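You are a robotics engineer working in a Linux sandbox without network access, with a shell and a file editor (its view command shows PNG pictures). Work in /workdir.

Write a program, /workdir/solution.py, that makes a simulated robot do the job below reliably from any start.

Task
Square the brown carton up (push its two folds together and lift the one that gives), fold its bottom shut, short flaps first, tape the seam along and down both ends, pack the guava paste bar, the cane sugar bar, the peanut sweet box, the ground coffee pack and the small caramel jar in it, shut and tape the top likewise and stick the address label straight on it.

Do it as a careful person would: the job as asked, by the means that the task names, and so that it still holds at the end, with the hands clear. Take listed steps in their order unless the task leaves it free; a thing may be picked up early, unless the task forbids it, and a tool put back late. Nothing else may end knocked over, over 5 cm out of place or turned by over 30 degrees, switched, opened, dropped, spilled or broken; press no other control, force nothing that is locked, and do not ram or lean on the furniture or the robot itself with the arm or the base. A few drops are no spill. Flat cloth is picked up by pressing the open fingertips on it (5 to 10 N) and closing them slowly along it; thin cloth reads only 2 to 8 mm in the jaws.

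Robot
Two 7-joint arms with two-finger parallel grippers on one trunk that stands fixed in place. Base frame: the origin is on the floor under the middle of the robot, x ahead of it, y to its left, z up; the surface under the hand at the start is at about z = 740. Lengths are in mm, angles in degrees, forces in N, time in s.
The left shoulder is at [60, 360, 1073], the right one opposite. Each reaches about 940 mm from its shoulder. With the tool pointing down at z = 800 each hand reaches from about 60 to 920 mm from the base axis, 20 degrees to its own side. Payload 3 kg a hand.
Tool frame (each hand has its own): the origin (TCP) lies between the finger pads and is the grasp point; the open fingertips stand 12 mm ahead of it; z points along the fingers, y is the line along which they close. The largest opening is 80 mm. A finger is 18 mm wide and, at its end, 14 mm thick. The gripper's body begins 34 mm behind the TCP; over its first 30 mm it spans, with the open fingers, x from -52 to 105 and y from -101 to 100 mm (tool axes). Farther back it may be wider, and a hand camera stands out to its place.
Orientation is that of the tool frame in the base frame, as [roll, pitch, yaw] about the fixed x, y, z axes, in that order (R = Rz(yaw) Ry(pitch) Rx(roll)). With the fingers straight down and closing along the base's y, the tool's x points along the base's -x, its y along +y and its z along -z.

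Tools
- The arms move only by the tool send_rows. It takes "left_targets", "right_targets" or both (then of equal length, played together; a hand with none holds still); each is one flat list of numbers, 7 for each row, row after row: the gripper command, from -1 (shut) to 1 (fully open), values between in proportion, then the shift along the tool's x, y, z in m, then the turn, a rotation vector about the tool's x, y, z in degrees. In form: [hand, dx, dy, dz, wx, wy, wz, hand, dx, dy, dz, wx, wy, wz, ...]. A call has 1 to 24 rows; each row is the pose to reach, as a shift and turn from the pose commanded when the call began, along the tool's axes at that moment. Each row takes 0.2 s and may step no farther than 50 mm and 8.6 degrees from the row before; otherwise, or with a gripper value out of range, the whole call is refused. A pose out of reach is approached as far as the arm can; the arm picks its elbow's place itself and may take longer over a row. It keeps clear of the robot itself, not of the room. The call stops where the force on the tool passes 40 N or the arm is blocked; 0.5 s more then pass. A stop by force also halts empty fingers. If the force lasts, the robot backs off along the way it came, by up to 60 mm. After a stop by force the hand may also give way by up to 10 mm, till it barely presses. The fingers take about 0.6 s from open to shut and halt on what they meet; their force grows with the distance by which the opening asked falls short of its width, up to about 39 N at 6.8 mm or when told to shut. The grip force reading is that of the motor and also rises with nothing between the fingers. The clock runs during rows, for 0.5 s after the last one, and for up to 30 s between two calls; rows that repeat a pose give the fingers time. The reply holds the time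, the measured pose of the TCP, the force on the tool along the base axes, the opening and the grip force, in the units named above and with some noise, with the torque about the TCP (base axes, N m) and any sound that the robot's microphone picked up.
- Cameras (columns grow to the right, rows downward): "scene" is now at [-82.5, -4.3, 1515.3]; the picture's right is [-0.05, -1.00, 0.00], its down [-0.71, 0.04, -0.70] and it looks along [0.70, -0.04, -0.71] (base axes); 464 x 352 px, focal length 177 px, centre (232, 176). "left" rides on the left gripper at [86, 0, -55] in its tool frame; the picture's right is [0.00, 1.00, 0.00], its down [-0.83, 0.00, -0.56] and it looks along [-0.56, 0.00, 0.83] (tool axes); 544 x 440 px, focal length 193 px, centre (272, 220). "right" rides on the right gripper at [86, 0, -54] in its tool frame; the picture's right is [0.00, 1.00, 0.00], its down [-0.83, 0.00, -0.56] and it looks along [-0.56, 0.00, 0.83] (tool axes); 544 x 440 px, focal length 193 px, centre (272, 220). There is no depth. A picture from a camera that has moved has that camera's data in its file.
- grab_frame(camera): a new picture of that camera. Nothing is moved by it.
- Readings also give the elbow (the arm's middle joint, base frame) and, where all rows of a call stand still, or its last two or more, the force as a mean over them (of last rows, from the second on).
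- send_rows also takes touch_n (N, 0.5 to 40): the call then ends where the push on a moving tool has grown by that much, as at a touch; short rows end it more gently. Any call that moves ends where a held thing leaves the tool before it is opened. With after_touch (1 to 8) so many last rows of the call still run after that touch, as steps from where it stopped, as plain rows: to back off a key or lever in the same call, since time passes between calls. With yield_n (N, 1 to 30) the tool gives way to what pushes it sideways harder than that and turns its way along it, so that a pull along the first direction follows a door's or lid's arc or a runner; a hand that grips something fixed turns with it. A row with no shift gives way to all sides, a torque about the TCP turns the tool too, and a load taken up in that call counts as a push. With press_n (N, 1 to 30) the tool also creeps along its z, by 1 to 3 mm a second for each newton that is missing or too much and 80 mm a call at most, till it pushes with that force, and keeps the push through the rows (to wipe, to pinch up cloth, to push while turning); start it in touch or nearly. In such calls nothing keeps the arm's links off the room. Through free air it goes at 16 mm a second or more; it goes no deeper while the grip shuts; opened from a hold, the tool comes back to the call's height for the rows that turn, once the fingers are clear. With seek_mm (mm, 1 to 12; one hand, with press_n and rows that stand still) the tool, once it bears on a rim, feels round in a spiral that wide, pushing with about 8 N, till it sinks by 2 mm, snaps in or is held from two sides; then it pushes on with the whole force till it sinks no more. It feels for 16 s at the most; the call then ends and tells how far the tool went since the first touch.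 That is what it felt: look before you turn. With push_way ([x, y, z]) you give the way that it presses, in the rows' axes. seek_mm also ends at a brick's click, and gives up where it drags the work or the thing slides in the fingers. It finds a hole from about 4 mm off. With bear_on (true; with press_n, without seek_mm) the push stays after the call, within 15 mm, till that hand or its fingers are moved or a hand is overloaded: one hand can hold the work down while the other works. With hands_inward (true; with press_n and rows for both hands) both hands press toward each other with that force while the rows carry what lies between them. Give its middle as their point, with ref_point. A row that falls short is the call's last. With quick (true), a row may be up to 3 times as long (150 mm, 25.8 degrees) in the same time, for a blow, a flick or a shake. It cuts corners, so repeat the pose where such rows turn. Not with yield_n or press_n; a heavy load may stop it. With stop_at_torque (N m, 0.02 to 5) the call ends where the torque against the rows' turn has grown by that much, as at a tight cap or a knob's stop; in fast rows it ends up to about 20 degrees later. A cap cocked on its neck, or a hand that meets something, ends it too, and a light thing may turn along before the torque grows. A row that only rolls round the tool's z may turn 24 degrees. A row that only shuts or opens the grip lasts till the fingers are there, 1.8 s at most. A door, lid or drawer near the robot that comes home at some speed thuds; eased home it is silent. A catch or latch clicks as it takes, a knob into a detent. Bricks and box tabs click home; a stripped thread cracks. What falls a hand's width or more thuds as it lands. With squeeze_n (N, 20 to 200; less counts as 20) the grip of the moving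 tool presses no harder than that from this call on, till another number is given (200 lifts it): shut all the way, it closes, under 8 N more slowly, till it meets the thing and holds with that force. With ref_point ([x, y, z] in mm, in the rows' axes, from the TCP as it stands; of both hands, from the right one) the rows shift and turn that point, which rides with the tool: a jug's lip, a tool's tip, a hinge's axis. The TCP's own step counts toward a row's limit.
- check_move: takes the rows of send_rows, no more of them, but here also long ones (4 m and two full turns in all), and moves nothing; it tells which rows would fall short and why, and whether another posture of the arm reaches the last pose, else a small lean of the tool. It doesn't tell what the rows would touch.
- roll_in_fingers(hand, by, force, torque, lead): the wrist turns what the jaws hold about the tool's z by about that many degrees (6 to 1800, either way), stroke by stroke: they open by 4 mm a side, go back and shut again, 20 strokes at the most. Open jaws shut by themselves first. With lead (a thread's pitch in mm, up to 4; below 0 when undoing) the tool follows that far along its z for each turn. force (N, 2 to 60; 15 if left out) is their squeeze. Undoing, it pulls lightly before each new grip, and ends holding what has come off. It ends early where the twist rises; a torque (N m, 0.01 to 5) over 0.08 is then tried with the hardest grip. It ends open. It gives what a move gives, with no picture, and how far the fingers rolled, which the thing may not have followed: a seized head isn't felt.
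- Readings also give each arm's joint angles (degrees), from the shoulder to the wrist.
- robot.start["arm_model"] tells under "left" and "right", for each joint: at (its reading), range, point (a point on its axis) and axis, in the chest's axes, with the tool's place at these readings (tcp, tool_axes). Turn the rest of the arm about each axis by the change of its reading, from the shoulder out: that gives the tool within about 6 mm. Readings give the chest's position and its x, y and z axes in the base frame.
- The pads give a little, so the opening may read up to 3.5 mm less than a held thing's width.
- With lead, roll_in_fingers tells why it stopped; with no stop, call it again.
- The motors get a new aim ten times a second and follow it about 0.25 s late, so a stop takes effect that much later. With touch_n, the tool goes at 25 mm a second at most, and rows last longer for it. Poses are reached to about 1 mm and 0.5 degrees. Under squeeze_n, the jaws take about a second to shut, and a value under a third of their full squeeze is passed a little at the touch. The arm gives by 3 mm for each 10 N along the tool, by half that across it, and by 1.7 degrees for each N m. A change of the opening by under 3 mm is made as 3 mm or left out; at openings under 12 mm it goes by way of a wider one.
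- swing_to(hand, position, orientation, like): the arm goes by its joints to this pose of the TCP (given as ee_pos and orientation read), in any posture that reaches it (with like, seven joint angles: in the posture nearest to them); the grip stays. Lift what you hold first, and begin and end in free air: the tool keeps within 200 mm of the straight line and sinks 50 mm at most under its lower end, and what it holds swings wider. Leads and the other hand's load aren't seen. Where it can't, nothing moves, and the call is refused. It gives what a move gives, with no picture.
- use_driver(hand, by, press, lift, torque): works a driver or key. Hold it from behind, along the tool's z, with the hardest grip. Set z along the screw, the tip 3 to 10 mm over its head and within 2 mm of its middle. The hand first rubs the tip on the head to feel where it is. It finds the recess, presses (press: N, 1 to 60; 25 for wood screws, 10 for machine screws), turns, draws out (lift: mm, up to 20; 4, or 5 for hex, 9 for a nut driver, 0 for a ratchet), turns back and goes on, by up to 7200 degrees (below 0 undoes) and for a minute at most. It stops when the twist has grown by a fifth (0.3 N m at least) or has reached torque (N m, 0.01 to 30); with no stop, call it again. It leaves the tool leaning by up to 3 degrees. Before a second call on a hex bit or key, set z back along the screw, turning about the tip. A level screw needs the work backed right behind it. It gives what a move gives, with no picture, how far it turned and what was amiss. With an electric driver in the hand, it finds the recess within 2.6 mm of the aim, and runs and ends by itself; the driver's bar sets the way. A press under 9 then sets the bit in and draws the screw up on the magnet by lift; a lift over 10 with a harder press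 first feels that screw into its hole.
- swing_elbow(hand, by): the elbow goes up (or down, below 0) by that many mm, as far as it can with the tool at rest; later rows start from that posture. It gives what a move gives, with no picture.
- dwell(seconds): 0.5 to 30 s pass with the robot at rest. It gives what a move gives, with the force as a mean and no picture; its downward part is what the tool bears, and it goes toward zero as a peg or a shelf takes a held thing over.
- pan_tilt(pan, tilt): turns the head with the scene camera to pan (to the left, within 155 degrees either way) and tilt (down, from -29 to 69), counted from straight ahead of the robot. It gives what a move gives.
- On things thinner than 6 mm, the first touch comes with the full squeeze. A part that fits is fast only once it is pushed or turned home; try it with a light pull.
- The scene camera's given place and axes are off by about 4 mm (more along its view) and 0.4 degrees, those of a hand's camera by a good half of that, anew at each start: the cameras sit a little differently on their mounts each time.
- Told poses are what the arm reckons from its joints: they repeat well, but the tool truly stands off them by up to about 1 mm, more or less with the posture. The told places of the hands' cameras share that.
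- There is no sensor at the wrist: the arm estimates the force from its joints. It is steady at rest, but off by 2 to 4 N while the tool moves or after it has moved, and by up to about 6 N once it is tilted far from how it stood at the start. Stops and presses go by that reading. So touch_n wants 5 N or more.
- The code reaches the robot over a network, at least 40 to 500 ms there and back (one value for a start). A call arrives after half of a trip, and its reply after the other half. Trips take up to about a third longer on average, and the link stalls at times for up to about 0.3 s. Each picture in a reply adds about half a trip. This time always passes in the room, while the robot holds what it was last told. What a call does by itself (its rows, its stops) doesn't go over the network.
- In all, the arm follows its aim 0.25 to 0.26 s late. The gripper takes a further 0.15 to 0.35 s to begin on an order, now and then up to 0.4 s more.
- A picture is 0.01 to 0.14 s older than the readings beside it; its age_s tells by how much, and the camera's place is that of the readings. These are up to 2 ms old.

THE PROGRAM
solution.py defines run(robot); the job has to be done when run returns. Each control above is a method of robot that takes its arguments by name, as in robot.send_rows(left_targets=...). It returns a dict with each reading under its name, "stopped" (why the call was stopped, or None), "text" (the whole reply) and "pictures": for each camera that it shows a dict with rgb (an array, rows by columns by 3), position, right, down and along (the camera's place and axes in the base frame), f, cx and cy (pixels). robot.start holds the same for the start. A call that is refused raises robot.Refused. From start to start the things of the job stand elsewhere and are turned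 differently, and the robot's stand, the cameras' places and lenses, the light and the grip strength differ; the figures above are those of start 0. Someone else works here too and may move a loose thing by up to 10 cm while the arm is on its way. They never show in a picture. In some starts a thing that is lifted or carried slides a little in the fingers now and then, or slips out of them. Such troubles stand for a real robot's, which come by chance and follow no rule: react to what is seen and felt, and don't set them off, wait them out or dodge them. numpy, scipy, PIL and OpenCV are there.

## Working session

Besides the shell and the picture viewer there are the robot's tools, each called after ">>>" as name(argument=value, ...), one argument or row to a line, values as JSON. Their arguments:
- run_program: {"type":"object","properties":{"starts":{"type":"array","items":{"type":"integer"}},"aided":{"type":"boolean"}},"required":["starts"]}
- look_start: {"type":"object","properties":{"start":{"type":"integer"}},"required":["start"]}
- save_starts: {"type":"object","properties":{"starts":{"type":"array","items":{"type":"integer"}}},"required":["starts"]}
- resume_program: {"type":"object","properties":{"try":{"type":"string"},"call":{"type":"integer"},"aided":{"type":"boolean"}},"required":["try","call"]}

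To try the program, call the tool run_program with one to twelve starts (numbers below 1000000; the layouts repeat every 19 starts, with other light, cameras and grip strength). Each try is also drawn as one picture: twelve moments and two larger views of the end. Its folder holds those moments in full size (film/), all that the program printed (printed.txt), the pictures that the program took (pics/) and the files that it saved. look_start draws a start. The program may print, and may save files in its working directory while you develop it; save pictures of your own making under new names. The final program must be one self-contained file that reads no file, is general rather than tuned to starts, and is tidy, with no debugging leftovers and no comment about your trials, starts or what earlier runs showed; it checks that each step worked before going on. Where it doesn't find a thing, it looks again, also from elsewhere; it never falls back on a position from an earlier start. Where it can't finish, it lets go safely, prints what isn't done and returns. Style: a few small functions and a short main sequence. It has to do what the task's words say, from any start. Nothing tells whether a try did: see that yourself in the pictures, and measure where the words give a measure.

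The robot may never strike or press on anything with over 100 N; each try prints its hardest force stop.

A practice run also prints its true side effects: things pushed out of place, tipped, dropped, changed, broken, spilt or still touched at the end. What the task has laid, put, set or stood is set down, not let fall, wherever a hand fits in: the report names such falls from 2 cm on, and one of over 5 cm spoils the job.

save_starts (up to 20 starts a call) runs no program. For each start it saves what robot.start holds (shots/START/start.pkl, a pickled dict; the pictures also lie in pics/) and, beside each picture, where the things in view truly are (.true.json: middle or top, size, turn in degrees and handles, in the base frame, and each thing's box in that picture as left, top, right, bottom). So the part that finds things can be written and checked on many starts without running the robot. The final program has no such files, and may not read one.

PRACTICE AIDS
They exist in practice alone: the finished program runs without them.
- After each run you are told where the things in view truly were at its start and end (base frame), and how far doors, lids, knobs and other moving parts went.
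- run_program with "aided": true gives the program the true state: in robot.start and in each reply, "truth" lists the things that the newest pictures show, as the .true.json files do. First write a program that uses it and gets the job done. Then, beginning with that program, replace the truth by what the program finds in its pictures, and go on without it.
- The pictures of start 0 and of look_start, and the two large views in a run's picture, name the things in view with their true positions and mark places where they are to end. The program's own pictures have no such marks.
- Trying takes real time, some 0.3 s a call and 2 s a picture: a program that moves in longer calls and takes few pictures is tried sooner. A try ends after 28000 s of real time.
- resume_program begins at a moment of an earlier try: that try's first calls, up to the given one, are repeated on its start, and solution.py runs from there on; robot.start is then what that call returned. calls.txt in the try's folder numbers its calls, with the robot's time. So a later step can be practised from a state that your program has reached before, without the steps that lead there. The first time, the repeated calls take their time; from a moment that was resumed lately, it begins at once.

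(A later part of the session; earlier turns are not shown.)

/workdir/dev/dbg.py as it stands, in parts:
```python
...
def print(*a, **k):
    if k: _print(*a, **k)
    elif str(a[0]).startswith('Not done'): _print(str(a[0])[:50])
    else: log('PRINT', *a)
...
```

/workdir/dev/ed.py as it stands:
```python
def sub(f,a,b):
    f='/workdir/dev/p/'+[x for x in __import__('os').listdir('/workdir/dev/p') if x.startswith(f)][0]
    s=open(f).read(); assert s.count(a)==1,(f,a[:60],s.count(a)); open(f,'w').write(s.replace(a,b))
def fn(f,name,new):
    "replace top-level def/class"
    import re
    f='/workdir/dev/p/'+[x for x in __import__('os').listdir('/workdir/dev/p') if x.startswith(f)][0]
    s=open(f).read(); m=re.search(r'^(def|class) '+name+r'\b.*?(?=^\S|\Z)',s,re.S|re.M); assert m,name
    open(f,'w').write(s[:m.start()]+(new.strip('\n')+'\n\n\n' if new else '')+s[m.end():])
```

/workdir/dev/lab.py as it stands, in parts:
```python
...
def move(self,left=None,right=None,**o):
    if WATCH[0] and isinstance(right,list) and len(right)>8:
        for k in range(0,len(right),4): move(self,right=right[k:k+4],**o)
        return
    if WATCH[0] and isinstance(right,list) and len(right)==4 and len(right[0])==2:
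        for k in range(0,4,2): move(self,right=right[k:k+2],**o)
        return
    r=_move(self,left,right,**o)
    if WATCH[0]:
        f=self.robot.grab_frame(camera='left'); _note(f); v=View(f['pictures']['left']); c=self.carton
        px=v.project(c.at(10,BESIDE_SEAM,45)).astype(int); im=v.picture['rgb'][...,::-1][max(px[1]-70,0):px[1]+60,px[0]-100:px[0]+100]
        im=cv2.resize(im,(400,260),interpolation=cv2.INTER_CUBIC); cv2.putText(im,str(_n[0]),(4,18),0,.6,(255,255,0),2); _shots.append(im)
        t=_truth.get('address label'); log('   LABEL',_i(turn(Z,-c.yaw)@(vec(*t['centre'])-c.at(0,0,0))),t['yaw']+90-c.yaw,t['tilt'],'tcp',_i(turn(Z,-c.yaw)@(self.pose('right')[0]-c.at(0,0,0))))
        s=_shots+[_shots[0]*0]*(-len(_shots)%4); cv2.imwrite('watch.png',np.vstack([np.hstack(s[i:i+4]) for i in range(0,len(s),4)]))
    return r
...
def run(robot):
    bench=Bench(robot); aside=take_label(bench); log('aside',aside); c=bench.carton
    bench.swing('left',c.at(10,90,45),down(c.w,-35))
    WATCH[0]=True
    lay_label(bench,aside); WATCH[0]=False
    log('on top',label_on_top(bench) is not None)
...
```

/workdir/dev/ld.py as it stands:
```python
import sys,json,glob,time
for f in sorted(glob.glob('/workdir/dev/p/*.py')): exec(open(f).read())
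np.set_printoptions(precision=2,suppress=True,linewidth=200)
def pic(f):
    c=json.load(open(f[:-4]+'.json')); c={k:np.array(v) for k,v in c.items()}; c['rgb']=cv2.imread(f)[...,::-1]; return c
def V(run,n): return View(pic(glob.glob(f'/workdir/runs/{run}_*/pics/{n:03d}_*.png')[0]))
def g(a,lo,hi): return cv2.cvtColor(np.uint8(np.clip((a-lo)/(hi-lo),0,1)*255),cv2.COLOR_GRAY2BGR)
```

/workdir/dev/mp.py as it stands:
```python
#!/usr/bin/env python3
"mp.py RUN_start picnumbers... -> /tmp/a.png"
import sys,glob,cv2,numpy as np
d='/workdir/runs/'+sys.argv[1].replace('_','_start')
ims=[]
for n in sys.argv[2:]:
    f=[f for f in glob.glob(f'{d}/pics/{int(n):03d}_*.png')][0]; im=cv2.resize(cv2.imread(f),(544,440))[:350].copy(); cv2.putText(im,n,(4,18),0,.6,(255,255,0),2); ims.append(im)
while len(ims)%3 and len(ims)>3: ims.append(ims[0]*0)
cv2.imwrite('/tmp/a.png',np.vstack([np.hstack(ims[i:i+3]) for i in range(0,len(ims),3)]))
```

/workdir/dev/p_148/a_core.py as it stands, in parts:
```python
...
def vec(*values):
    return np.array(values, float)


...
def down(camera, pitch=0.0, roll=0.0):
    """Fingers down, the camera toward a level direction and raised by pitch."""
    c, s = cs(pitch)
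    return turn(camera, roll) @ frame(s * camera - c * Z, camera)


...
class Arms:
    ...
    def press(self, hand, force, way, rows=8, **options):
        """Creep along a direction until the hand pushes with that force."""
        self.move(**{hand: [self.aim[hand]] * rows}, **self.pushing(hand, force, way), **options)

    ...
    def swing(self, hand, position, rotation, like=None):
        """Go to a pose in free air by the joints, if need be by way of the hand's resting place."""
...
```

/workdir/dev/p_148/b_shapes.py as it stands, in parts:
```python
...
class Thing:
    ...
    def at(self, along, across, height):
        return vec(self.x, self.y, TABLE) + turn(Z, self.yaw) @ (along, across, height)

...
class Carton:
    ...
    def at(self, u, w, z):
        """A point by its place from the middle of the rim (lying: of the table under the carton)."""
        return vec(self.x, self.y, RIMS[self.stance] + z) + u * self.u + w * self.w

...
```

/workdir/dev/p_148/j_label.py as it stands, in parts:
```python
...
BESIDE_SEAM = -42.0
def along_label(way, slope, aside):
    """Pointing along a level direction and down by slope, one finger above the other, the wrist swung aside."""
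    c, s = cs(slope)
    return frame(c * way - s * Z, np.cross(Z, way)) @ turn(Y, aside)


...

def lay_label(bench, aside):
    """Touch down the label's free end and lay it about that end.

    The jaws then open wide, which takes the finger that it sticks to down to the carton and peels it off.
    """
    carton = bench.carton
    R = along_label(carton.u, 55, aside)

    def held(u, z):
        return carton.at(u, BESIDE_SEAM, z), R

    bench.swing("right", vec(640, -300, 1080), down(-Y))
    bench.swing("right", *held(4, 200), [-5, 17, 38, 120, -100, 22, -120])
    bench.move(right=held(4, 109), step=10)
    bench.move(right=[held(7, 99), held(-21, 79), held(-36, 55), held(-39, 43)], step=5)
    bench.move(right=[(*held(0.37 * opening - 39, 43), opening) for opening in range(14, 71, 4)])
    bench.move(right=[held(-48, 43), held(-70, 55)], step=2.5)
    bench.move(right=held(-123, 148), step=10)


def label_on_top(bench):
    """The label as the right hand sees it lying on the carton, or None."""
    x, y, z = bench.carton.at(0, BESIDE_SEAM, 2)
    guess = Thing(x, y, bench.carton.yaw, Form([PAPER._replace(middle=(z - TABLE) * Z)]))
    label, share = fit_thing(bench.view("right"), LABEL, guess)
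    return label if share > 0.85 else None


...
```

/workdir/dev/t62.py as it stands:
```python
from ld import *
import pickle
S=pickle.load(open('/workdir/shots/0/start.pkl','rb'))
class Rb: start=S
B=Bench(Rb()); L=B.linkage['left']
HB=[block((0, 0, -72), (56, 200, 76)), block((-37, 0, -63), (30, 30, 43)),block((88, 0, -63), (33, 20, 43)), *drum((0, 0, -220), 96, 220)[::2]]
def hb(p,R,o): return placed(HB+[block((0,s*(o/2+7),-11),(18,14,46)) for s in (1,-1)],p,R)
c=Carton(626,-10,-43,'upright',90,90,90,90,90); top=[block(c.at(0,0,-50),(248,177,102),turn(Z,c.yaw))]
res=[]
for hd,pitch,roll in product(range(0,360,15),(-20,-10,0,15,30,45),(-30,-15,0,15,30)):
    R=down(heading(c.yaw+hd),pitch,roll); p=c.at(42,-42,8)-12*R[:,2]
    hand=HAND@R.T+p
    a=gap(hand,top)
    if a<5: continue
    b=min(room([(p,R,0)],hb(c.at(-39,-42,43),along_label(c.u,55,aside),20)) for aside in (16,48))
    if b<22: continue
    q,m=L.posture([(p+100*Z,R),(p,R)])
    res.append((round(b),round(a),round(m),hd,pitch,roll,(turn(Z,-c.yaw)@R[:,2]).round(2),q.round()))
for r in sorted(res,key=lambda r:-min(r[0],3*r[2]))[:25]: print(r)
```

```bash
cd /workdir/dev; sed -i 's/if b<22: continue/if b<-2: continue/' t62.py; python t62.py
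```

```text
(11, 14, 14, 15, -20, -15, array([-0.27, -0.32, -0.91]), array([  30.,   54.,    4.,   51.,   12.,   95., -179.]))
(9, 22, 20, 45, -20, 0, array([-0.24, -0.24, -0.94]), array([  19.,   53.,   27.,   57.,   -8.,   90., -138.]))
(8, 14, 25, 30, -20, -15, array([-0.17, -0.38, -0.91]), array([  28.,   48.,    6.,   62.,   16.,   85., -167.]))
(8, 26, 12, 30, -20, 0, array([-0.3 , -0.17, -0.94]), array([  34.,   54.,    2.,   49.,    6.,   95., -158.]))
(8, 22, 28, 60, -20, 0, array([-0.17, -0.3 , -0.94]), array([  30.,   46.,    5.,   65.,   12.,   83., -133.]))
(7, 30, 6, 15, -20, 0, array([-0.33, -0.09, -0.94]), array([  36.,   57.,    1.,   43.,    2.,  100., -172.]))
(5, 32, 5, 0, -20, 0, array([-0.34,  0.  , -0.94]), array([  38.,   58.,   -1.,   42.,   -1.,  100., -185.]))
(2, 14, 36, 45, -20, -15, array([-0.07, -0.41, -0.91]), array([  26.,   42.,    7.,   73.,   19.,   75., -156.]))
(2, 8, 35, 270, 45, 0, array([-0.  , -0.71, -0.71]), array([17., 46., 14., 73., 34., 79., 63.]))
(0, 30, 10, 345, -20, 0, array([-0.33,  0.09, -0.94]), array([  40.,   55.,   -2.,   48.,   -5.,   96., -199.]))
(-1, 22, 36, 75, -20, 0, array([-0.09, -0.33, -0.94]), array([  28.,   42.,    6.,   73.,   15.,   75., -120.]))
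(-2, 18, 1, 75, -20, 15, array([-0.32, -0.27, -0.91]), array([  23.,   63.,   27.,   38.,   -9.,  103., -105.]))
(3, 14, -8, 0, -20, -15, array([-0.34, -0.24, -0.91]), array([  26.,   67.,   25.,   29.,  -10.,  108., -186.]))
(-1, 25, -90, 15, -20, 15, array([-0.39,  0.15, -0.91]), array([  42.,   69.,   -6.,   23.,   -5.,  111., -168.]))
(0, 10, -90, 15, -20, 30, array([-0.45,  0.37, -0.81]), array([  54.,   56.,  -21.,   52.,   -6.,  100., -165.]))
(4, 20, -90, 30, -20, 15, array([-0.42,  0.04, -0.91]), array([  39.,   73.,   -4.,   14.,   -1.,  116., -153.]))
(-2, 10, -90, 30, -10, 30, array([-0.4 ,  0.34, -0.85]), array([  47.,   68.,  -11.,   27.,  -11.,  109., -151.]))
(11, 21, -90, 45, -20, 15, array([-0.41, -0.07, -0.91]), array([  36.,   69.,    1.,   22.,    0.,  113., -138.]))
(8, 18, -90, 60, -20, 15, array([-0.38, -0.17, -0.91]), array([  33.,   69.,    5.,   23.,    3.,  112., -123.]))
(1, 8, -90, 135, 45, 0, array([-0.5 ,  0.5 , -0.71]), array([ 50.,  82., -32.,   6.,  -2., 124., -54.]))
(5, 6, -90, 165, 30, 15, array([-0.54, -0.09, -0.84]), array([ 36.,  51.,   1.,  57.,   1., 106., -25.]))
(-1, 6, -90, 180, 30, 15, array([-0.5 , -0.22, -0.84]), array([ 31.,  65.,   9.,  32.,   1., 115.,  -9.]))
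(0, 7, -90, 210, 15, -30, array([-0.47,  0.29, -0.84]), array([ 43.,  86., -16.,  -7.,  -3., 128.,  26.]))
(6, 15, -90, 255, 30, -15, array([-0.35, -0.42, -0.84]), array([ 28.,  76.,  17.,  12.,   7., 117.,  73.]))
```

```bash
cd /workdir/dev; python - <<'E'
import re
s=open('p/j_label.py').read()
a=s.index('def lay_label'); b=s.index('def label_on_top')
s=s[:a]+'''def lay_label(bench, aside):
    """Touch down the label's free end and lay it about that end.

    The hand then comes upright and presses it on with its free finger, before the finger that it sticks to draws away.
    """
    carton = bench.carton

    def held(u, z, slope=55, opening=0):
        R = along_label(carton.u, slope, aside)
        return carton.at(u, BESIDE_SEAM, z) - opening / 2 * R[:, 1], R, opening

    bench.swing("right", vec(640, -300, 1080), down(-Y))
    bench.swing("right", *held(4, 200)[:2], [-5, 17, 38, 120, -100, 22, -120])
    bench.move(right=held(4, 109), step=10)
    bench.move(right=[held(7, 99), held(-21, 79), held(-36, 55), held(-39, 43)], step=5)
    bench.move(right=[held(*place) for place in np.linspace((-39, 43, 55, 14), (-33, 24, 94, 50), 13)])
    bench.press("right", 8, -Z, rows=7)
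    bench.move(right=[held(-33, 24, 94, 50), held(-80, 24, 94, 50)], step=2.5)
    bench.move(right=held(-70, 140, 80, 50), step=10)


'''+s[b:]
open('p/j_label.py','w').write(s)
E
python - <<'E'
from ld import *
R=along_label(X,55,30); print(R)
E
```

```text
[[-0.29  0.82  0.5 ]
 [ 0.87  0.    0.5 ]
 [ 0.41  0.57 -0.71]]
```

```bash
cd /workdir/dev; sed -i 's|BESIDE_SEAM, z) - opening / 2 \* R|BESIDE_SEAM, z) + opening / 2 * R|' p/j_label.py; sed -i 's/len(right)==4 and len(right\[0\])==2/len(right)==2/; s/for k in range(0,4,2): move(self,right=right\[k:k+2\],\*\*o)/for k in range(2): move(self,right=right[k],**o)/; s/range(0,len(right),4): move(self,right=right\[k:k+4\]/range(0,len(right),3): move(self,right=right[k:k+3]/; s/c.at(10,90,45),down(c.w,-35)/c.at(0,130,60),down(c.w,-35)/' lab.py; sed -i 's/im=cv2.resize(im,(400,260)/im=cv2.resize(im[::-1,::-1],(400,260)/' lab.py; ./lab.py 418 628.25,3.375,-42.44
```

```text
(no output)
```

>>> resume_program(
  try="149_start165",
  call=418,
  aided=true,
)

```text
start 165: the program ran to its end; ended at 905 s after 38 calls; force stops 0; side effects: none; picture: runs/151_start165/film.png
truly, at the start (base frame, mm): guava paste bar middle [599.0, 365.0, 756.0], turned -108.0 degrees; brown carton inside top [665.0, 125.0, 828.0], turned -90.0 degrees; cane sugar bar middle [688.0, 309.0, 754.0], turned -69.0 degrees; peanut sweet box middle [890.0, 330.0, 757.0], turned -9.0 degrees; ground coffee pack middle [736.0, 512.0, 759.0], turned 178.0 degrees; small caramel jar middle [615.0, 477.0, 770.0], turned -46.0 degrees; address label middle [695.0, -435.0, 815.0], turned -90.0 degrees; brown carton back bottom flap middle [616.0, -45.0, 752.0], turned to 0.0 degrees (shut 90.0, open 0.0); brown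 carton back wall middle [710.0, -45.0, 752.0], turned to 178.0 degrees (shut 90.0, open 0.0); brown carton front bottom flap middle [616.0, 125.0, 742.0], turned to 0.0 degrees (shut 90.0, open 0.0); red tape gun middle [724.0, -266.0, 769.0], turned 2.0 degrees; brown carton back top flap middle [804.0, -45.0, 752.0], turned to 0.0 degrees (shut 90.0, open 0.0); brown carton left bottom flap middle [620.0, 160.0, 749.0], turned to 0.0 degrees (shut 90.0, open 0.0); brown carton left wall middle [710.0, 160.0, 749.0], turned to 2.0 degrees (shut 90.0, open 0.0); brown carton front top flap middle [804.0, 125.0, 742.0], turned to 0.0 degrees (shut 90.0, open 0.0); brown carton left top flap middle [800.0, 160.0, 749.0], turned to 0.0 degrees (shut 90.0, open 0.0)
truly, at the end (base frame, mm): brown carton middle [571.0, -59.0, 792.0], turned 138.0 degrees; address label middle [602.0, -28.0, 845.0], turned -133.0 degrees; brown carton back top flap middle [657.0, 38.0, 843.0], turned to 90.1 degrees (shut 90.0, open 0.0); brown carton back wall middle [686.0, 71.0, 792.0], turned to 90.3 degrees (shut 90.0, open 0.0); brown carton front top flap middle [600.0, -27.0, 843.0], turned to 90.2 degrees (shut 90.0, open 0.0); brown carton right top flap middle [570.0, 58.0, 839.0], turned to 89.9 degrees (shut 90.0, open 0.0); brown carton left top flap middle [687.0, -47.0, 839.0], turned to 89.9 degrees (shut 90.0, open 0.0); brown carton left wall middle [720.0, -76.0, 792.0], turned to 89.7 degrees (shut 90.0, open 0.0); brown carton right wall middle [538.0, 87.0, 792.0], turned to 89.7 degrees (shut 90.0, open 0.0); red tape gun middle [685.0, -244.0, 769.0], turned 2.0 degrees; leaflet middle [1069.0, 50.0, 873.0], turned -90.0 degrees
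truly, parts that move: brown carton back bottom flap turns from 90 (shut) to 0 (open) degrees: 0 at the start, 0 to 90 on the way, 90 at the end; brown carton back wall turns from 90 (shut) to 0 (open) degrees: 178 at the start, 90.3 to 178 on the way, 90.3 at the end; brown carton front bottom flap turns from 90 (shut) to 0 (open) degrees: 0 at the start, 0 to 0 on the way, 0 at the end; brown carton back top flap turns from 90 (shut) to 0 (open) degrees: 0 at the start, 0 to 90.3 on the way, 90.1 at the end; brown carton left bottom flap turns from 90 (shut) to 0 (open) degrees: 0 at the start, 0 to 0 on the way, 0 at the end; brown carton left wall turns from 90 (shut) to 0 (open) degrees: 2 at the start, 2 to 89.7 on the way, 89.7 at the end; brown carton front top flap turns from 90 (shut) to 0 (open) degrees: 0 at the start, 0 to 90.2 on the way, 90.2 at the end; brown carton left top flap turns from 90 (shut) to 0 (open) degrees: 0 at the start, 0 to 90 on the way, 89.9 at the end
```

```bash
cd /workdir/runs/151_start165; tail -n +16 log.txt | cut -c1-170
```

```text
  432 t876 lay_label>swing r[640 -300 1080] F[3 -3 -1] w0.3 q[-9 6 15 110 -2 64 -83]
  433 t879 lay_label>swing r[603 -30 1043] F[1 -1 -4] w0.3 q[-6 9 35 124 -93 16 -128]
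  434 t882 lay_label r[603 -30 952] F[0 0 -2] w0.3
   LABEL [29 -41 62] -0.5600000000000023 63 tcp [4 -41 109]
  436 t886 lay_label r[571 -2 886] F[0 0 -2] w0.3
   LABEL [7 -41 24] -0.5600000000000023 19 tcp [-39 -43 43]
  438 t887 lay_label r[578 -8 888] F[2 1 -2] w20.5
   LABEL [6 -41 25] -0.5600000000000023 27 tcp [-30 -42 45]
  440 t889 lay_label r[583 -12 884] F[1 0 -3] w29.1
   LABEL [6 -41 25] -0.5600000000000023 29 tcp [-23 -42 40]
  442 t890 lay_label r[588 -16 877] F[0 -1 -2] w38.1
   LABEL [6 -41 25] -0.5600000000000023 29 tcp [-17 -42 34]
  444 t891 lay_label r[592 -21 868] F[0 -1 -2] w47.4
   LABEL [6 -42 24] 0.4399999999999977 23 tcp [-10 -42 25]
  446 t893 lay_label r[593 -22 865] F[-1 0 -1] w50.2
   LABEL [7 -41 22] -0.5600000000000023 24 tcp [-9 -42 22]
  448 t895 lay_label>press r[593 -22 862] F[-4 -1 9] w49.9
   LABEL [10 -41 19] -0.5600000000000023 4 tcp [-9 -42 19]
  450 t896 lay_label r[594 -23 864] F[-1 -2 -1] w50.2
   LABEL [9 -41 22] -0.5600000000000023 17 tcp [-7 -42 21]
  452 t901 lay_label r[560 9 865] F[0 -2 -1] w50.2
   LABEL [2 -41 2] -0.5600000000000023 0 tcp [-54 -42 22]
  454 t904 lay_label r[566 2 986] F[0 -1 -2] w50.2
   LABEL [2 -41 2] -0.5600000000000023 0 tcp [-45 -43 143]
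FIT 456 address  0.99 604 -30 -43 | err 1.9 -2.1 0.2 tilt 0
on top True
```

View /workdir/runs/151_start165/watch.png

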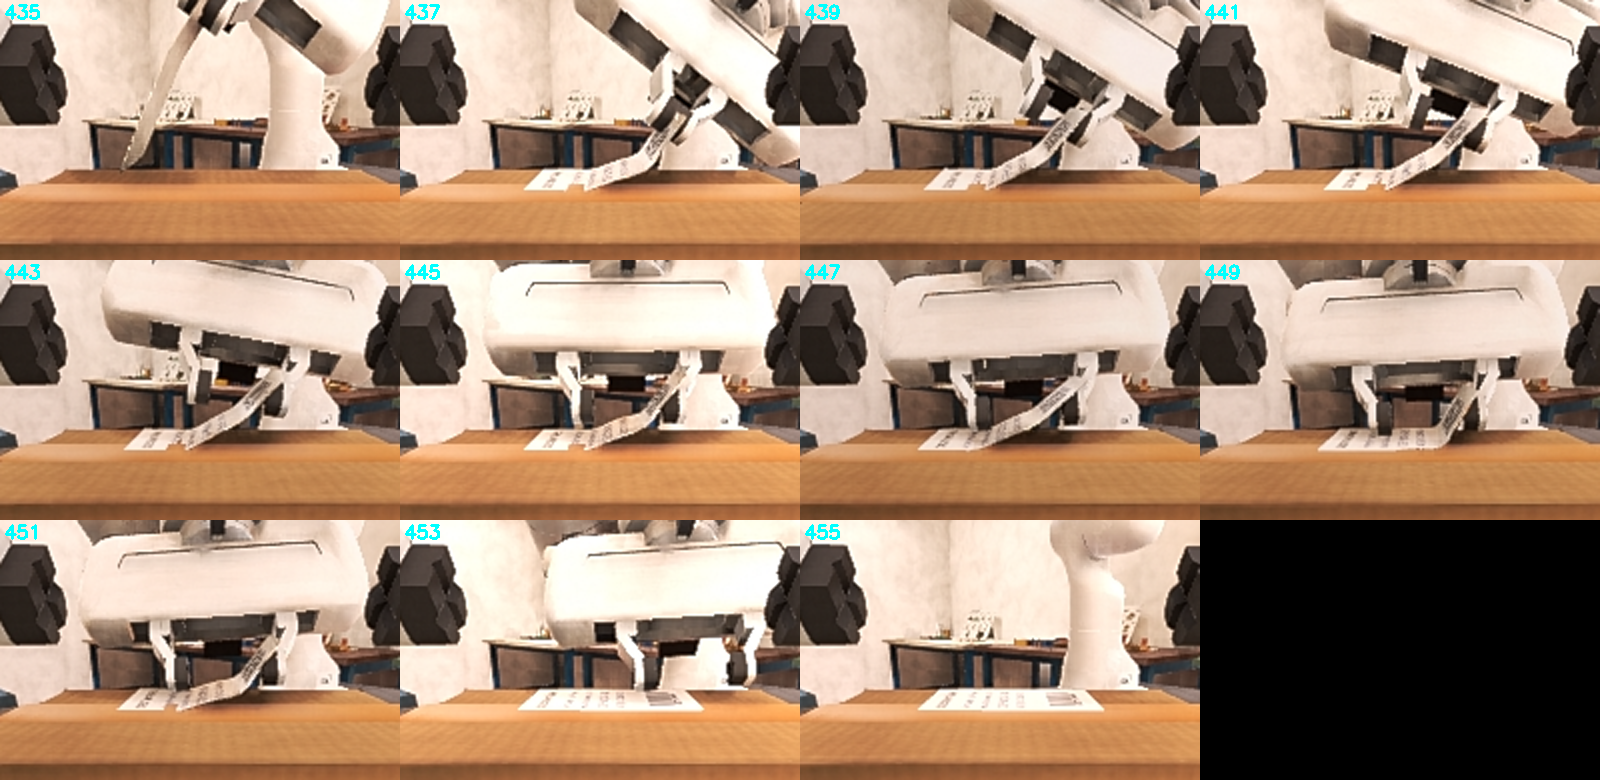

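```bash
cd /workdir/dev; python - <<'E'
from ed import sub
sub('j_','''(-33, 24, 94, 50), 13)])
    bench.press("right", 8, -Z, rows=7)
    bench.move(right=[held(-33, 24, 94, 50), held(-80, 24, 94, 50)], step=2.5)
    bench.move(right=held(-70, 140, 80, 50), step=10)
''','''(-33, 24, 94, 56), 13)])
    bench.press("right", 8, -Z, rows=7)
    p, R, _ = bench.aim["right"]
    bench.move(right=[(p - back * carton.u, R, min(56 + 2 * back, 80)) for back in range(2, 26, 2)])
    bench.move(right=held(-80, 140, 85, 80), step=10)
''')
sub('j_',"The hand then comes upright and presses it on with its free finger, before the finger that it sticks to draws away.","The hand then comes upright and holds it down with its free finger while the finger that it sticks to opens.")
E
./lab.py 418 628.25,3.375,-42.44
```

```text
(no output)
```

>>> resume_program(
  try="149_start165",
  call=418,
  aided=true,
)

```text
start 165: the program ran to its end; ended at 903 s after 42 calls; force stops 0; side effects: none; picture: runs/152_start165/film.png
truly, at the start (base frame, mm): guava paste bar middle [599.0, 365.0, 756.0], turned -108.0 degrees; brown carton inside top [665.0, 125.0, 828.0], turned -90.0 degrees; cane sugar bar middle [688.0, 309.0, 754.0], turned -69.0 degrees; peanut sweet box middle [890.0, 330.0, 757.0], turned -9.0 degrees; ground coffee pack middle [736.0, 512.0, 759.0], turned 178.0 degrees; small caramel jar middle [615.0, 477.0, 770.0], turned -46.0 degrees; address label middle [695.0, -435.0, 815.0], turned -90.0 degrees; brown carton back bottom flap middle [616.0, -45.0, 752.0], turned to 0.0 degrees (shut 90.0, open 0.0); brown carton back wall middle [710.0, -45.0, 752.0], turned to 178.0 degrees (shut 90.0, open 0.0); brown carton front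 bottom flap middle [616.0, 125.0, 742.0], turned to 0.0 degrees (shut 90.0, open 0.0); red tape gun middle [724.0, -266.0, 769.0], turned 2.0 degrees; brown carton back top flap middle [804.0, -45.0, 752.0], turned to 0.0 degrees (shut 90.0, open 0.0); brown carton left bottom flap middle [620.0, 160.0, 749.0], turned to 0.0 degrees (shut 90.0, open 0.0); brown carton left wall middle [710.0, 160.0, 749.0], turned to 2.0 degrees (shut 90.0, open 0.0); brown carton front top flap middle [804.0, 125.0, 742.0], turned to 0.0 degrees (shut 90.0, open 0.0); brown carton left top flap middle [800.0, 160.0, 749.0], turned to 0.0 degrees (shut 90.0, open 0.0)
truly, at the end (base frame, mm): brown carton middle [565.0, -55.0, 792.0], turned 138.0 degrees; address label middle [598.0, -23.0, 845.0], turned -132.0 degrees; brown carton back top flap middle [652.0, 43.0, 843.0], turned to 90.1 degrees (shut 90.0, open 0.0); brown carton back wall middle [681.0, 75.0, 792.0], turned to 90.3 degrees (shut 90.0, open 0.0); brown carton front top flap middle [594.0, -23.0, 843.0], turned to 90.2 degrees (shut 90.0, open 0.0); brown carton right top flap middle [565.0, 63.0, 839.0], turned to 89.9 degrees (shut 90.0, open 0.0); brown carton left top flap middle [681.0, -43.0, 839.0], turned to 89.9 degrees (shut 90.0, open 0.0); brown carton back bottom flap middle [652.0, 43.0, 742.0], turned to 90.0 degrees (shut 90.0, open 0.0); brown carton left wall middle [714.0, -71.0, 792.0], turned to 89.7 degrees (shut 90.0, open 0.0); brown carton right wall middle [532.0, 92.0, 792.0], turned to 89.7 degrees (shut 90.0, open 0.0); red tape gun middle [685.0, -244.0, 769.0], turned 2.0 degrees; leaflet middle [1069.0, 50.0, 873.0], turned -90.0 degrees
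truly, parts that move: brown carton back bottom flap turns from 90 (shut) to 0 (open) degrees: 0 at the start, 0 to 90 on the way, 90 at the end; brown carton back wall turns from 90 (shut) to 0 (open) degrees: 178 at the start, 90.3 to 178 on the way, 90.3 at the end; brown carton front bottom flap turns from 90 (shut) to 0 (open) degrees: 0 at the start, 0 to 0 on the way, 0 at the end; brown carton back top flap turns from 90 (shut) to 0 (open) degrees: 0 at the start, 0 to 90.3 on the way, 90.1 at the end; brown carton left bottom flap turns from 90 (shut) to 0 (open) degrees: 0 at the start, 0 to 0 on the way, 0 at the end; brown carton left wall turns from 90 (shut) to 0 (open) degrees: 2 at the start, 2 to 89.7 on the way, 89.7 at the end; brown carton front top flap turns from 90 (shut) to 0 (open) degrees: 0 at the start, 0 to 90.2 on the way, 90.2 at the end; brown carton left top flap turns from 90 (shut) to 0 (open) degrees: 0 at the start, 0 to 90 on the way, 89.9 at the end
```

```bash
cd /workdir/runs/152_start165; tail -n +26 log.txt | cut -c1-170
```

```text
  442 t889 lay_label r[589 -18 877] F[1 0 -3] w41.9
   LABEL [5 -40 25] -0.5600000000000023 28 tcp [-14 -42 34]
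  444 t890 lay_label r[594 -22 868] F[0 -1 -2] w53.1
   LABEL [6 -41 24] -0.5600000000000023 21 tcp [-8 -42 26]
  446 t891 lay_label r[596 -24 865] F[0 -1 -3] w56.0
   LABEL [8 -39 22] 0.4399999999999977 25 tcp [-5 -42 22]
  448 t894 lay_label>press r[596 -24 862] F[-2 -2 8] w55.7
   LABEL [10 -39 21] 0.4399999999999977 15 tcp [-5 -42 19]
  450 t895 lay_label r[594 -21 862] F[3 -3 10] w68.8
   LABEL [10 -39 17] 1.4399999999999977 10 tcp [-9 -41 19]
  452 t896 lay_label r[590 -18 862] F[4 -5 10] w80.0
   LABEL [7 -39 4] 1.4399999999999977 5 tcp [-14 -41 19]
  454 t898 lay_label r[586 -14 862] F[6 -5 9] w80.0
   LABEL [2 -39 4] 0.4399999999999977 5 tcp [-19 -42 19]
  456 t899 lay_label r[582 -11 862] F[5 -6 10] w80.0
   LABEL [-4 -39 4] 0.4399999999999977 5 tcp [-25 -42 19]
  458 t902 lay_label r[570 -1 985] F[0 -1 -1] w80.0
   LABEL [-5 -40 2] 0.4399999999999977 0 tcp [-40 -42 142]
FIT 460 address  0.99 601 -26 -42 | err 2.9 -2.9 -0.1 tilt 0
on top True
```

View /workdir/runs/152_start165/watch.png

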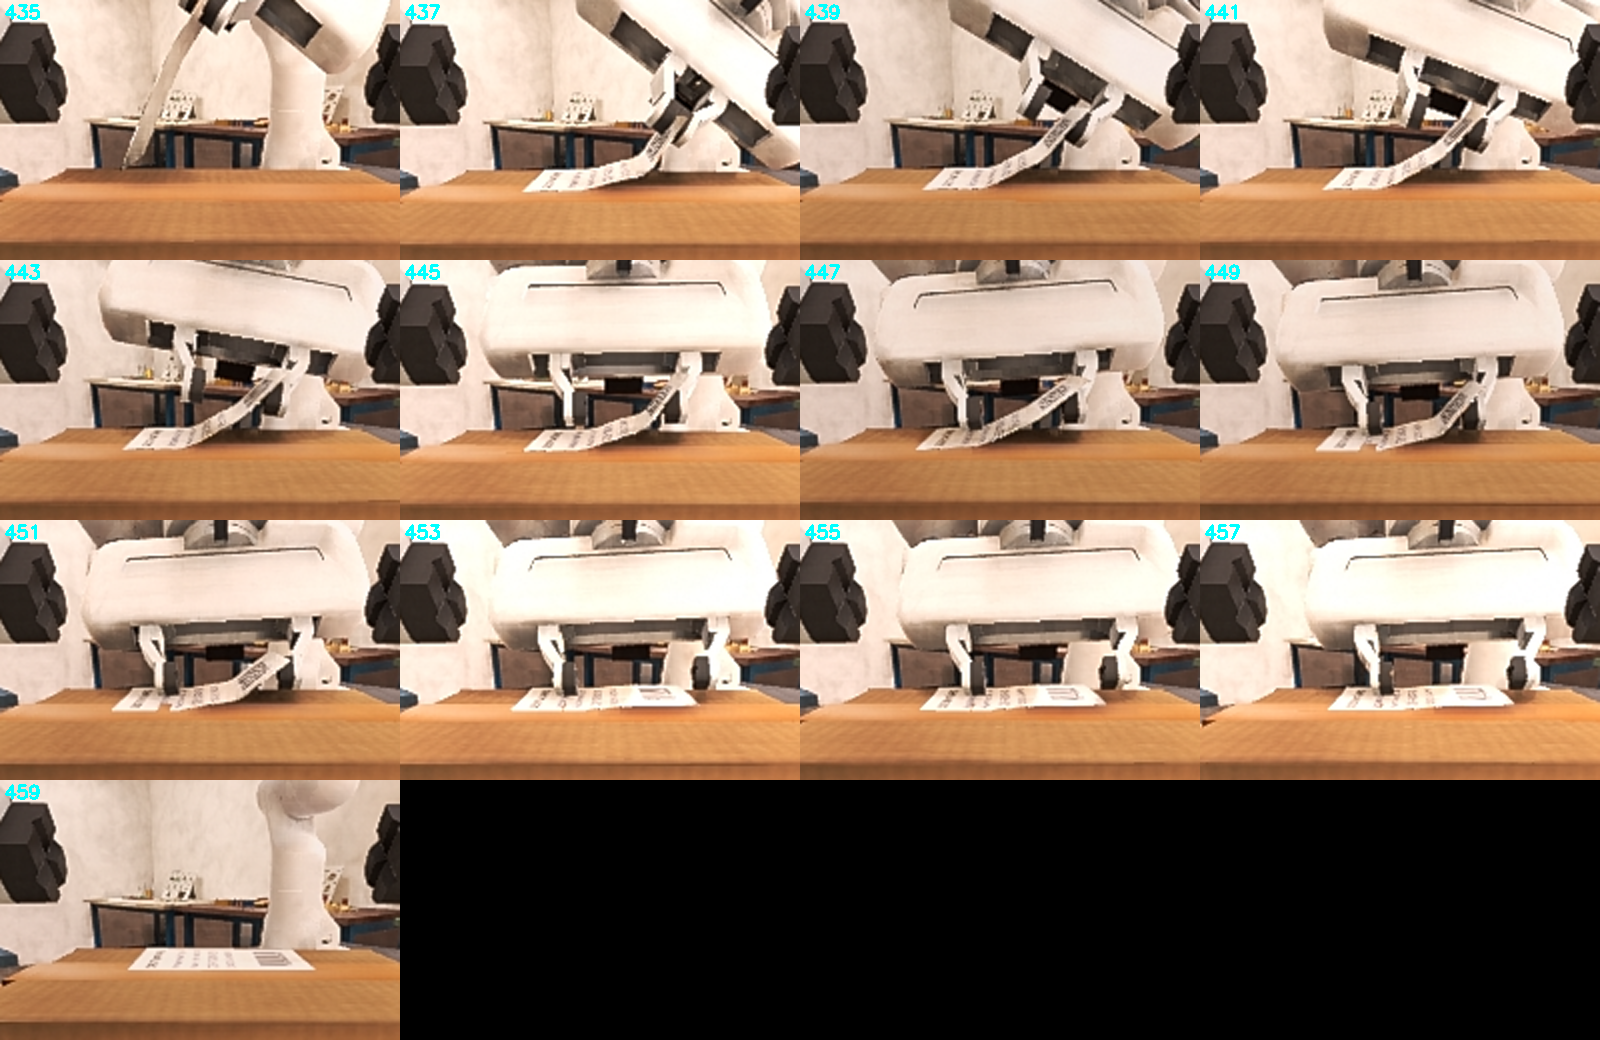

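```bash
cd /workdir/dev; python - <<'E'
from ed import sub
sub('j_',"[(p - back * carton.u, R, min(56 + 2 * back, 80)) for back in range(2, 26, 2)]","[(p - back * carton.u, R, 56 + 2 * back) for back in (2, 4, 6, 8, 10, 12, 12, 12)]")
E
./mp.py 149_163 134 138 149 174 177 179; sed -n 112,149p ../runs/149_start163/calls.txt | tr '\n' ';'
```

```text
112 247.0 s send_rows;113 249.2 s send_rows;114 250.9 s send_rows;115 253.7 s swing_to;116 258.6 s swing_to;117 260.0 s send_rows;118 260.3 s grab_frame;119 261.9 s send_rows;120 264.4 s send_rows;121 266.6 s send_rows;122 268.9 s send_rows;123 270.5 s send_rows;124 274.9 s send_rows;125 277.9 s send_rows;126 280.0 s send_rows;127 281.9 s send_rows;128 284.1 s send_rows;129 287.7 s swing_to;130 289.5 s send_rows;131 291.7 s send_rows;132 293.3 s send_rows;133 295.9 s send_rows;134 298.1 s swing_to;135 301.1 s swing_to;136 304.3 s swing_to;137 304.6 s grab_frame;138 305.1 s grab_frame;139 310.0 s swing_to;140 310.3 s grab_frame;141 315.1 s swing_to;142 315.4 s grab_frame;143 320.0 s swing_to;144 320.2 s grab_frame;145 337.1 s send_rows;146 340.3 s send_rows;147 342.3 s swing_to;148 345.1 s send_rows;149 347.3 s send_rows;
```

View /tmp/a.png

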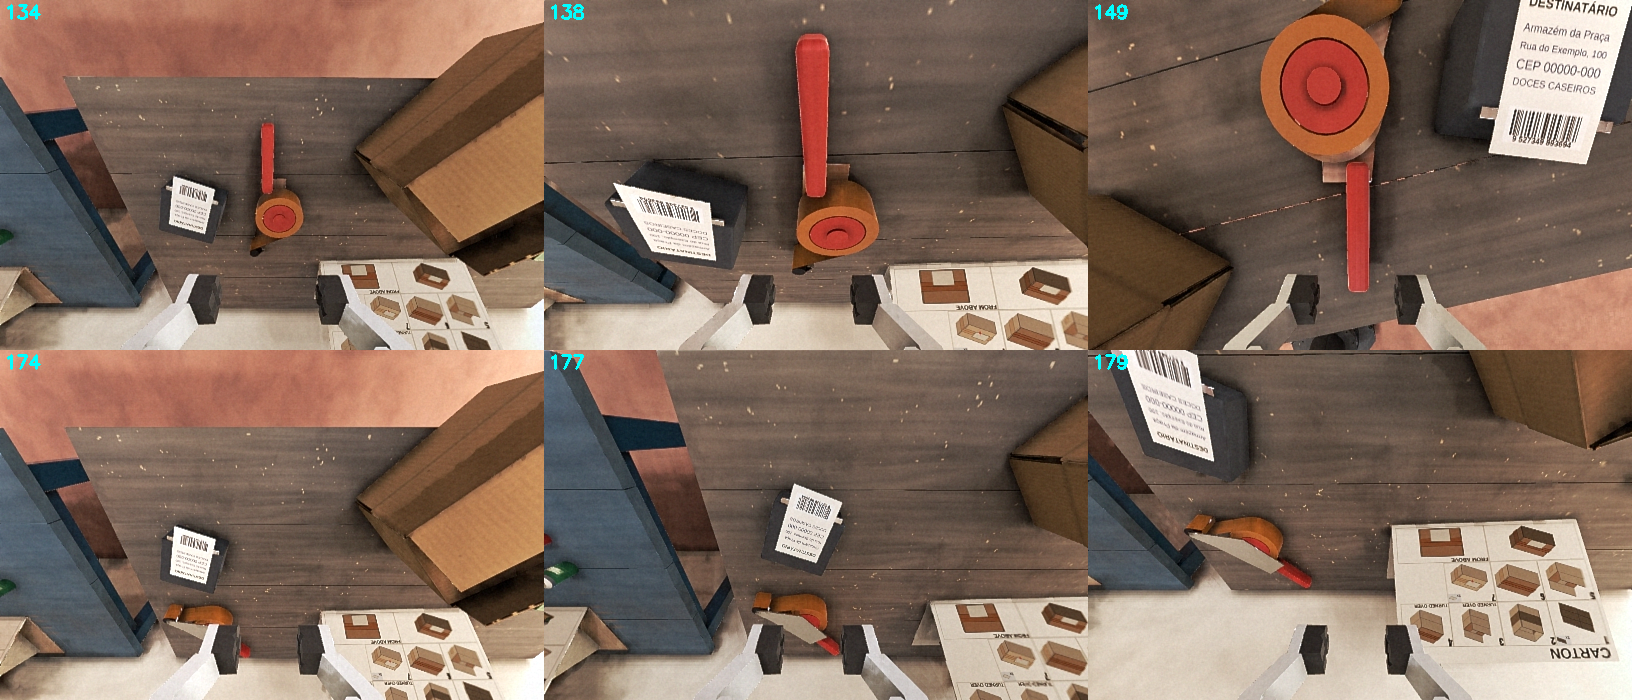

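```bash
cd /workdir/runs; for f in $(grep -l "slipped" 1[0-4][0-9]_start*/log.txt); do awk -v f=${f%%/*} '/^FAIL.*slipped/ && /tape|gun/ && !/pack/ {print "== " f, $2, substr($0,index($0,"@"),90); print "   " substr(p2,1,80); print "   " substr(p1,1,80); w=1} w && /^FIT.*tape gun/ && $5>0.75 {print "   " substr($0,1,90); w=0} /^  [0-9]/ {p2=p1; p1=$0}' $f; done | head -90
```

```text
== 106_start5 6 @ tape_shut>take_gun>shift>move><genexpr>>play>call>call
     153 t307 tape_shut>take_gun r[735 -371 798] F[2 1 -6] w22.0
     154 t308 tape_shut>take_gun r[736 -371 912] F[0 -1 -2] w0.0 stopped in row 4 (
   FIT 170 tape gun 0.88 664 -356 -16 | err 3.5 0.5 0.1 tilt 0
== 107_start27 7 @ tape_shut>put_gun_down>move><genexpr>>play>call>call
     335 t807 tape_shut>tape_seam_and_near_end r[544 68 1029] F[0 0 -4] w22.0
     336 t812 tape_shut>put_gun_down r[755 -337 829] F[0 0 -1] w0.0 heard: thud sto
   FIT 352 tape gun 0.85 674 -332 -1 | err 5.2 2.5 -0.1 tilt 0
== 108_start27 7 @ tape_shut>take_gun>move><genexpr>>play>call>call
     154 t290 tape_shut>take_gun r[756 -336 798] F[-1 -1 -6] w22.0
     155 t291 tape_shut>take_gun r[756 -335 920] F[-1 0 -2] w0.0 stopped in row 4 (
   FIT 171 tape gun 0.84 704 -368 6 | err 4.0 1.2 -1.5 tilt 0
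== 108_start27 7 @ tape_shut>put_gun_down>move><genexpr>>play>call>call
     298 t607 tape_shut>tape_seam_and_near_end r[533 80 1028] F[0 0 -3] w22.0
     299 t611 tape_shut>put_gun_down r[757 -338 971] F[0 -1 -1] w0.0 heard: thud st
   FIT 315 tape gun 0.88 696 -435 32 | err 2.5 3.0 -0.1 tilt 0
== 108_start27 7 @ tape_shut>take_gun>shift>move><genexpr>>play>call>call
     332 t680 take>grip r[751 -337 769] F[-1 -2 0] w22.0
     333 t682 tape_shut>take_gun r[752 -337 801] F[0 -2 1] w0.0 stopped in row 4 (r
   FIT 349 tape gun 0.86 706 -332 -0 | err 7.0 2.0 0.6 tilt 0
== 109_start101 7 @ tape_shut>tape_far_end>move><genexpr>>play>call>call
     146 t299 tape_shut>take_gun r[698 -391 1068] F[0 0 -6] w22.0
     147 t302 tape_shut>tape_far_end r[744 -325 1102] F[1 2 -2] w0.0 heard: thud st
   FIT 163 tape gun 0.76 755 -73 -120 | err 2.8 2.0 -1.2 tilt 0
== 109_start99 7 @ tape_shut>take_gun>move><genexpr>>play>call>call
     493 t1028 tape_shut>take_gun r[678 -219 799] F[-1 -1 -5] w22.0
     494 t1030 tape_shut>take_gun r[679 -219 1048] F[-1 -2 0] w0.0 stopped in row 8
   FIT 510 tape gun 0.81 594 -280 3 | err 3.0 0.5 -0.2 tilt 0
== 118_start109 19 @ tape_shut>tape_far_end>swing>go>call>call
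     438 t1013 tape_shut>tape_far_end r[779 -287 1129] F[2 2 -4] w22.0
     439 t1015 tape_far_end>swing r[813 -230 1057] F[4 1 -2] w0.0 q[-20 31 28 94 71
   FIT 456 tape gun 0.82 941 -303 121 | err -1.2 -1.0 1.2 tilt 0
== 121_start114 19 @ tape_shut>take_gun>move><genexpr>>play>call>call
     503 t975 tape_shut>take_gun r[680 -314 798] F[0 1 -3] w21.9
     504 t977 tape_shut>take_gun r[680 -314 1013] F[1 1 1] w0.0 stopped in row 7 (r
== 121_start119 7 @ tape_shut>tape_far_end>move><genexpr>>play>call>call
     163 t342 tape_shut>take_gun r[723 -340 1068] F[0 0 -3] w21.9
     164 t344 tape_shut>tape_far_end r[736 -328 1082] F[-3 1 0] w0.0 heard: thud, t
   FIT 181 tape gun 0.88 597 -404 -6 | err -3.0 1.0 0.1 tilt 175
== 121_start119 7 @ tape_shut>lay_out_for_taping>find_gun>turn_gun_over>move><genexpr>>play>call>call
     195 t408 find_gun>turn_gun_over r[831 -358 1018] F[1 -2 -4] w21.9
     196 t412 find_gun>turn_gun_over r[670 -330 900] F[-2 0 1] w0.0 stopped in row 
   FIT 213 tape gun 0.96 745 -307 -67 | err -5.0 2.0 3.1 tilt 176
== 121_start119 7 @ tape_shut>lay_out_for_taping>find_gun>turn_gun_over>move><genexpr>>play>call>call
     225 t468 find_gun>turn_gun_over r[821 -355 1016] F[1 0 -2] w21.9
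     226 t472 find_gun>turn_gun_over r[672 -329 896] F[-1 -1 0] w0.0 stopped in row
   FIT 243 tape gun 0.95 712 -318 -52 | err -1.5 0.8 1.8 tilt 176
== 131_start127 7 @ tape_shut>take_gun>move><genexpr>>play>call>call
     126 t250 tape_shut>take_gun r[682 -261 799] F[2 -1 -5] w21.8
     127 t251 tape_shut>take_gun r[682 -262 929] F[1 -2 0] w0.0 stopped in row 4 (r
   FIT 144 tape gun 0.90 629 -368 8 | err 3.8 -5.0 -0.5 tilt 0
== 131_start131 7 @ tape_shut>take_gun>shift>move><genexpr>>play>call>call
     112 t233 take>grip r[676 -308 769] F[-2 -2 3] w22.0
     113 t235 tape_shut>take_gun r[677 -309 801] F[0 -2 0] w0.0 stopped in row 4 (r
   FIT 130 tape gun 0.84 628 -302 -10 | err 5.0 1.0 -0.6 tilt 0
== 134_start137 7 @ tape_shut>tape_far_end>move><genexpr>>play>call>call
     383 t747 tape_shut>take_gun r[651 -235 929] F[3 1 -5] w21.8
     384 t751 tape_shut>tape_far_end r[779 -188 1084] F[3 2 4] w0.0 stopped in row 
== 134_start143 7 @ tape_shut>tape_far_end>move><genexpr>>play>call>call
     155 t332 tape_shut>take_gun r[637 -386 929] F[1 1 -5] w21.8
     156 t336 tape_shut>tape_far_end r[749 -300 1053] F[-1 0 -1] w0.0 heard: thud s
   FIT 173 tape gun 0.78 934 -243 60 | err -2.5 2.8 171.1 tilt 176
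== 143_start143 7 @ tape_shut>lay_out_for_taping>find_gun>turn_gun_over>move><genexpr>>play>call>call
     252 t542 take>grip r[817 -179 764] F[0 2 0] w21.8
     253 t546 find_gun>turn_gun_over r[812 -197 885] F[0 1 0] w0.0 stopped in row 8
   FIT 272 tape gun 0.91 844 -173 63 | err 11.0 25.0 177.4 tilt 176
```

```bash
cd /workdir/runs; sed -n 60,135p 149_start156/calls.txt | awk '{printf "%s %s %s; ", $1,$2,$4}'; echo; ls 149_start156/pics | grep png | sed -n 8,40p | tr '\n' ' '; ls 149_start156/film
```

```text
60 130.9 swing_to; 61 133.2 swing_to; 62 133.3 grab_frame; 63 133.5 grab_frame; 64 136.9 swing_to; 65 138.3 send_rows; 66 139.8 send_rows; 67 142.4 send_rows; 68 144.4 swing_to; 69 146.3 swing_to; 70 148.0 send_rows; 71 150.0 send_rows; 72 151.4 send_rows; 73 152.4 send_rows; 74 153.6 swing_to; 75 155.2 send_rows; 76 157.2 send_rows; 77 159.0 send_rows; 78 161.8 send_rows; 79 163.5 swing_to; 80 166.8 swing_to; 81 169.5 swing_to; 82 169.6 grab_frame; 83 169.8 grab_frame; 84 174.4 swing_to; 85 175.8 send_rows; 86 177.3 send_rows; 87 179.9 send_rows; 88 181.8 swing_to; 89 183.8 swing_to; 90 185.5 send_rows; 91 187.5 send_rows; 92 188.9 send_rows; 93 189.9 send_rows; 94 191.0 swing_to; 95 192.6 send_rows; 96 194.6 send_rows; 97 196.4 send_rows; 98 199.2 send_rows; 99 200.9 swing_to; 100 204.0 swing_to; 101 206.8 swing_to; 102 206.9 grab_frame; 103 207.1 grab_frame; 104 211.4 swing_to; 105 212.9 send_rows; 106 214.2 send_rows; 107 216.8 send_rows; 108 218.8 swing_to; 109 220.8 swing_to; 110 222.5 send_rows; 111 224.5 send_rows; 112 225.9 send_rows; 113 226.9 send_rows; 114 228.0 swing_to; 115 229.6 send_rows; 116 231.6 send_rows; 117 233.4 send_rows; 118 236.2 send_rows; 119 237.9 swing_to; 120 241.0 swing_to; 121 243.8 swing_to; 122 243.9 grab_frame; 123 244.0 grab_frame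; 124 248.3 swing_to; 125 249.8 send_rows; 126 251.0 send_rows; 127 253.6 send_rows; 128 255.6 swing_to; 129 257.6 swing_to; 130 259.5 send_rows; 131 261.5 send_rows; 132 263.0 send_rows; 133 264.2 send_rows; 134 265.4 swing_to; 135 266.9 send_rows; 
008_left.png 009_right.png 018_left.png 019_right.png 052_left.png 053_right.png 072_left.png 073_right.png 081_left.png 082_right.png 107_left.png 108_right.png 133_left.png 134_right.png 157_left.png 159_right.png 182_left.png 183_right.png 206_left.png 207_right.png 221_left.png 222_right.png 241_left.png 242_right.png 244_right.png 247_right.png 267_left.png 268_right.png 272_right.png 318_left.png 319_right.png 320_left.png 321_right.png 00_0s.png
01_51s.png
02_89s.png
03_152s.png
04_244s.png
05_341s.png
06_530s.png
07_701s.png
08_867s.png
09_1069s.png
10_1250s.png
11_1471s.png
```

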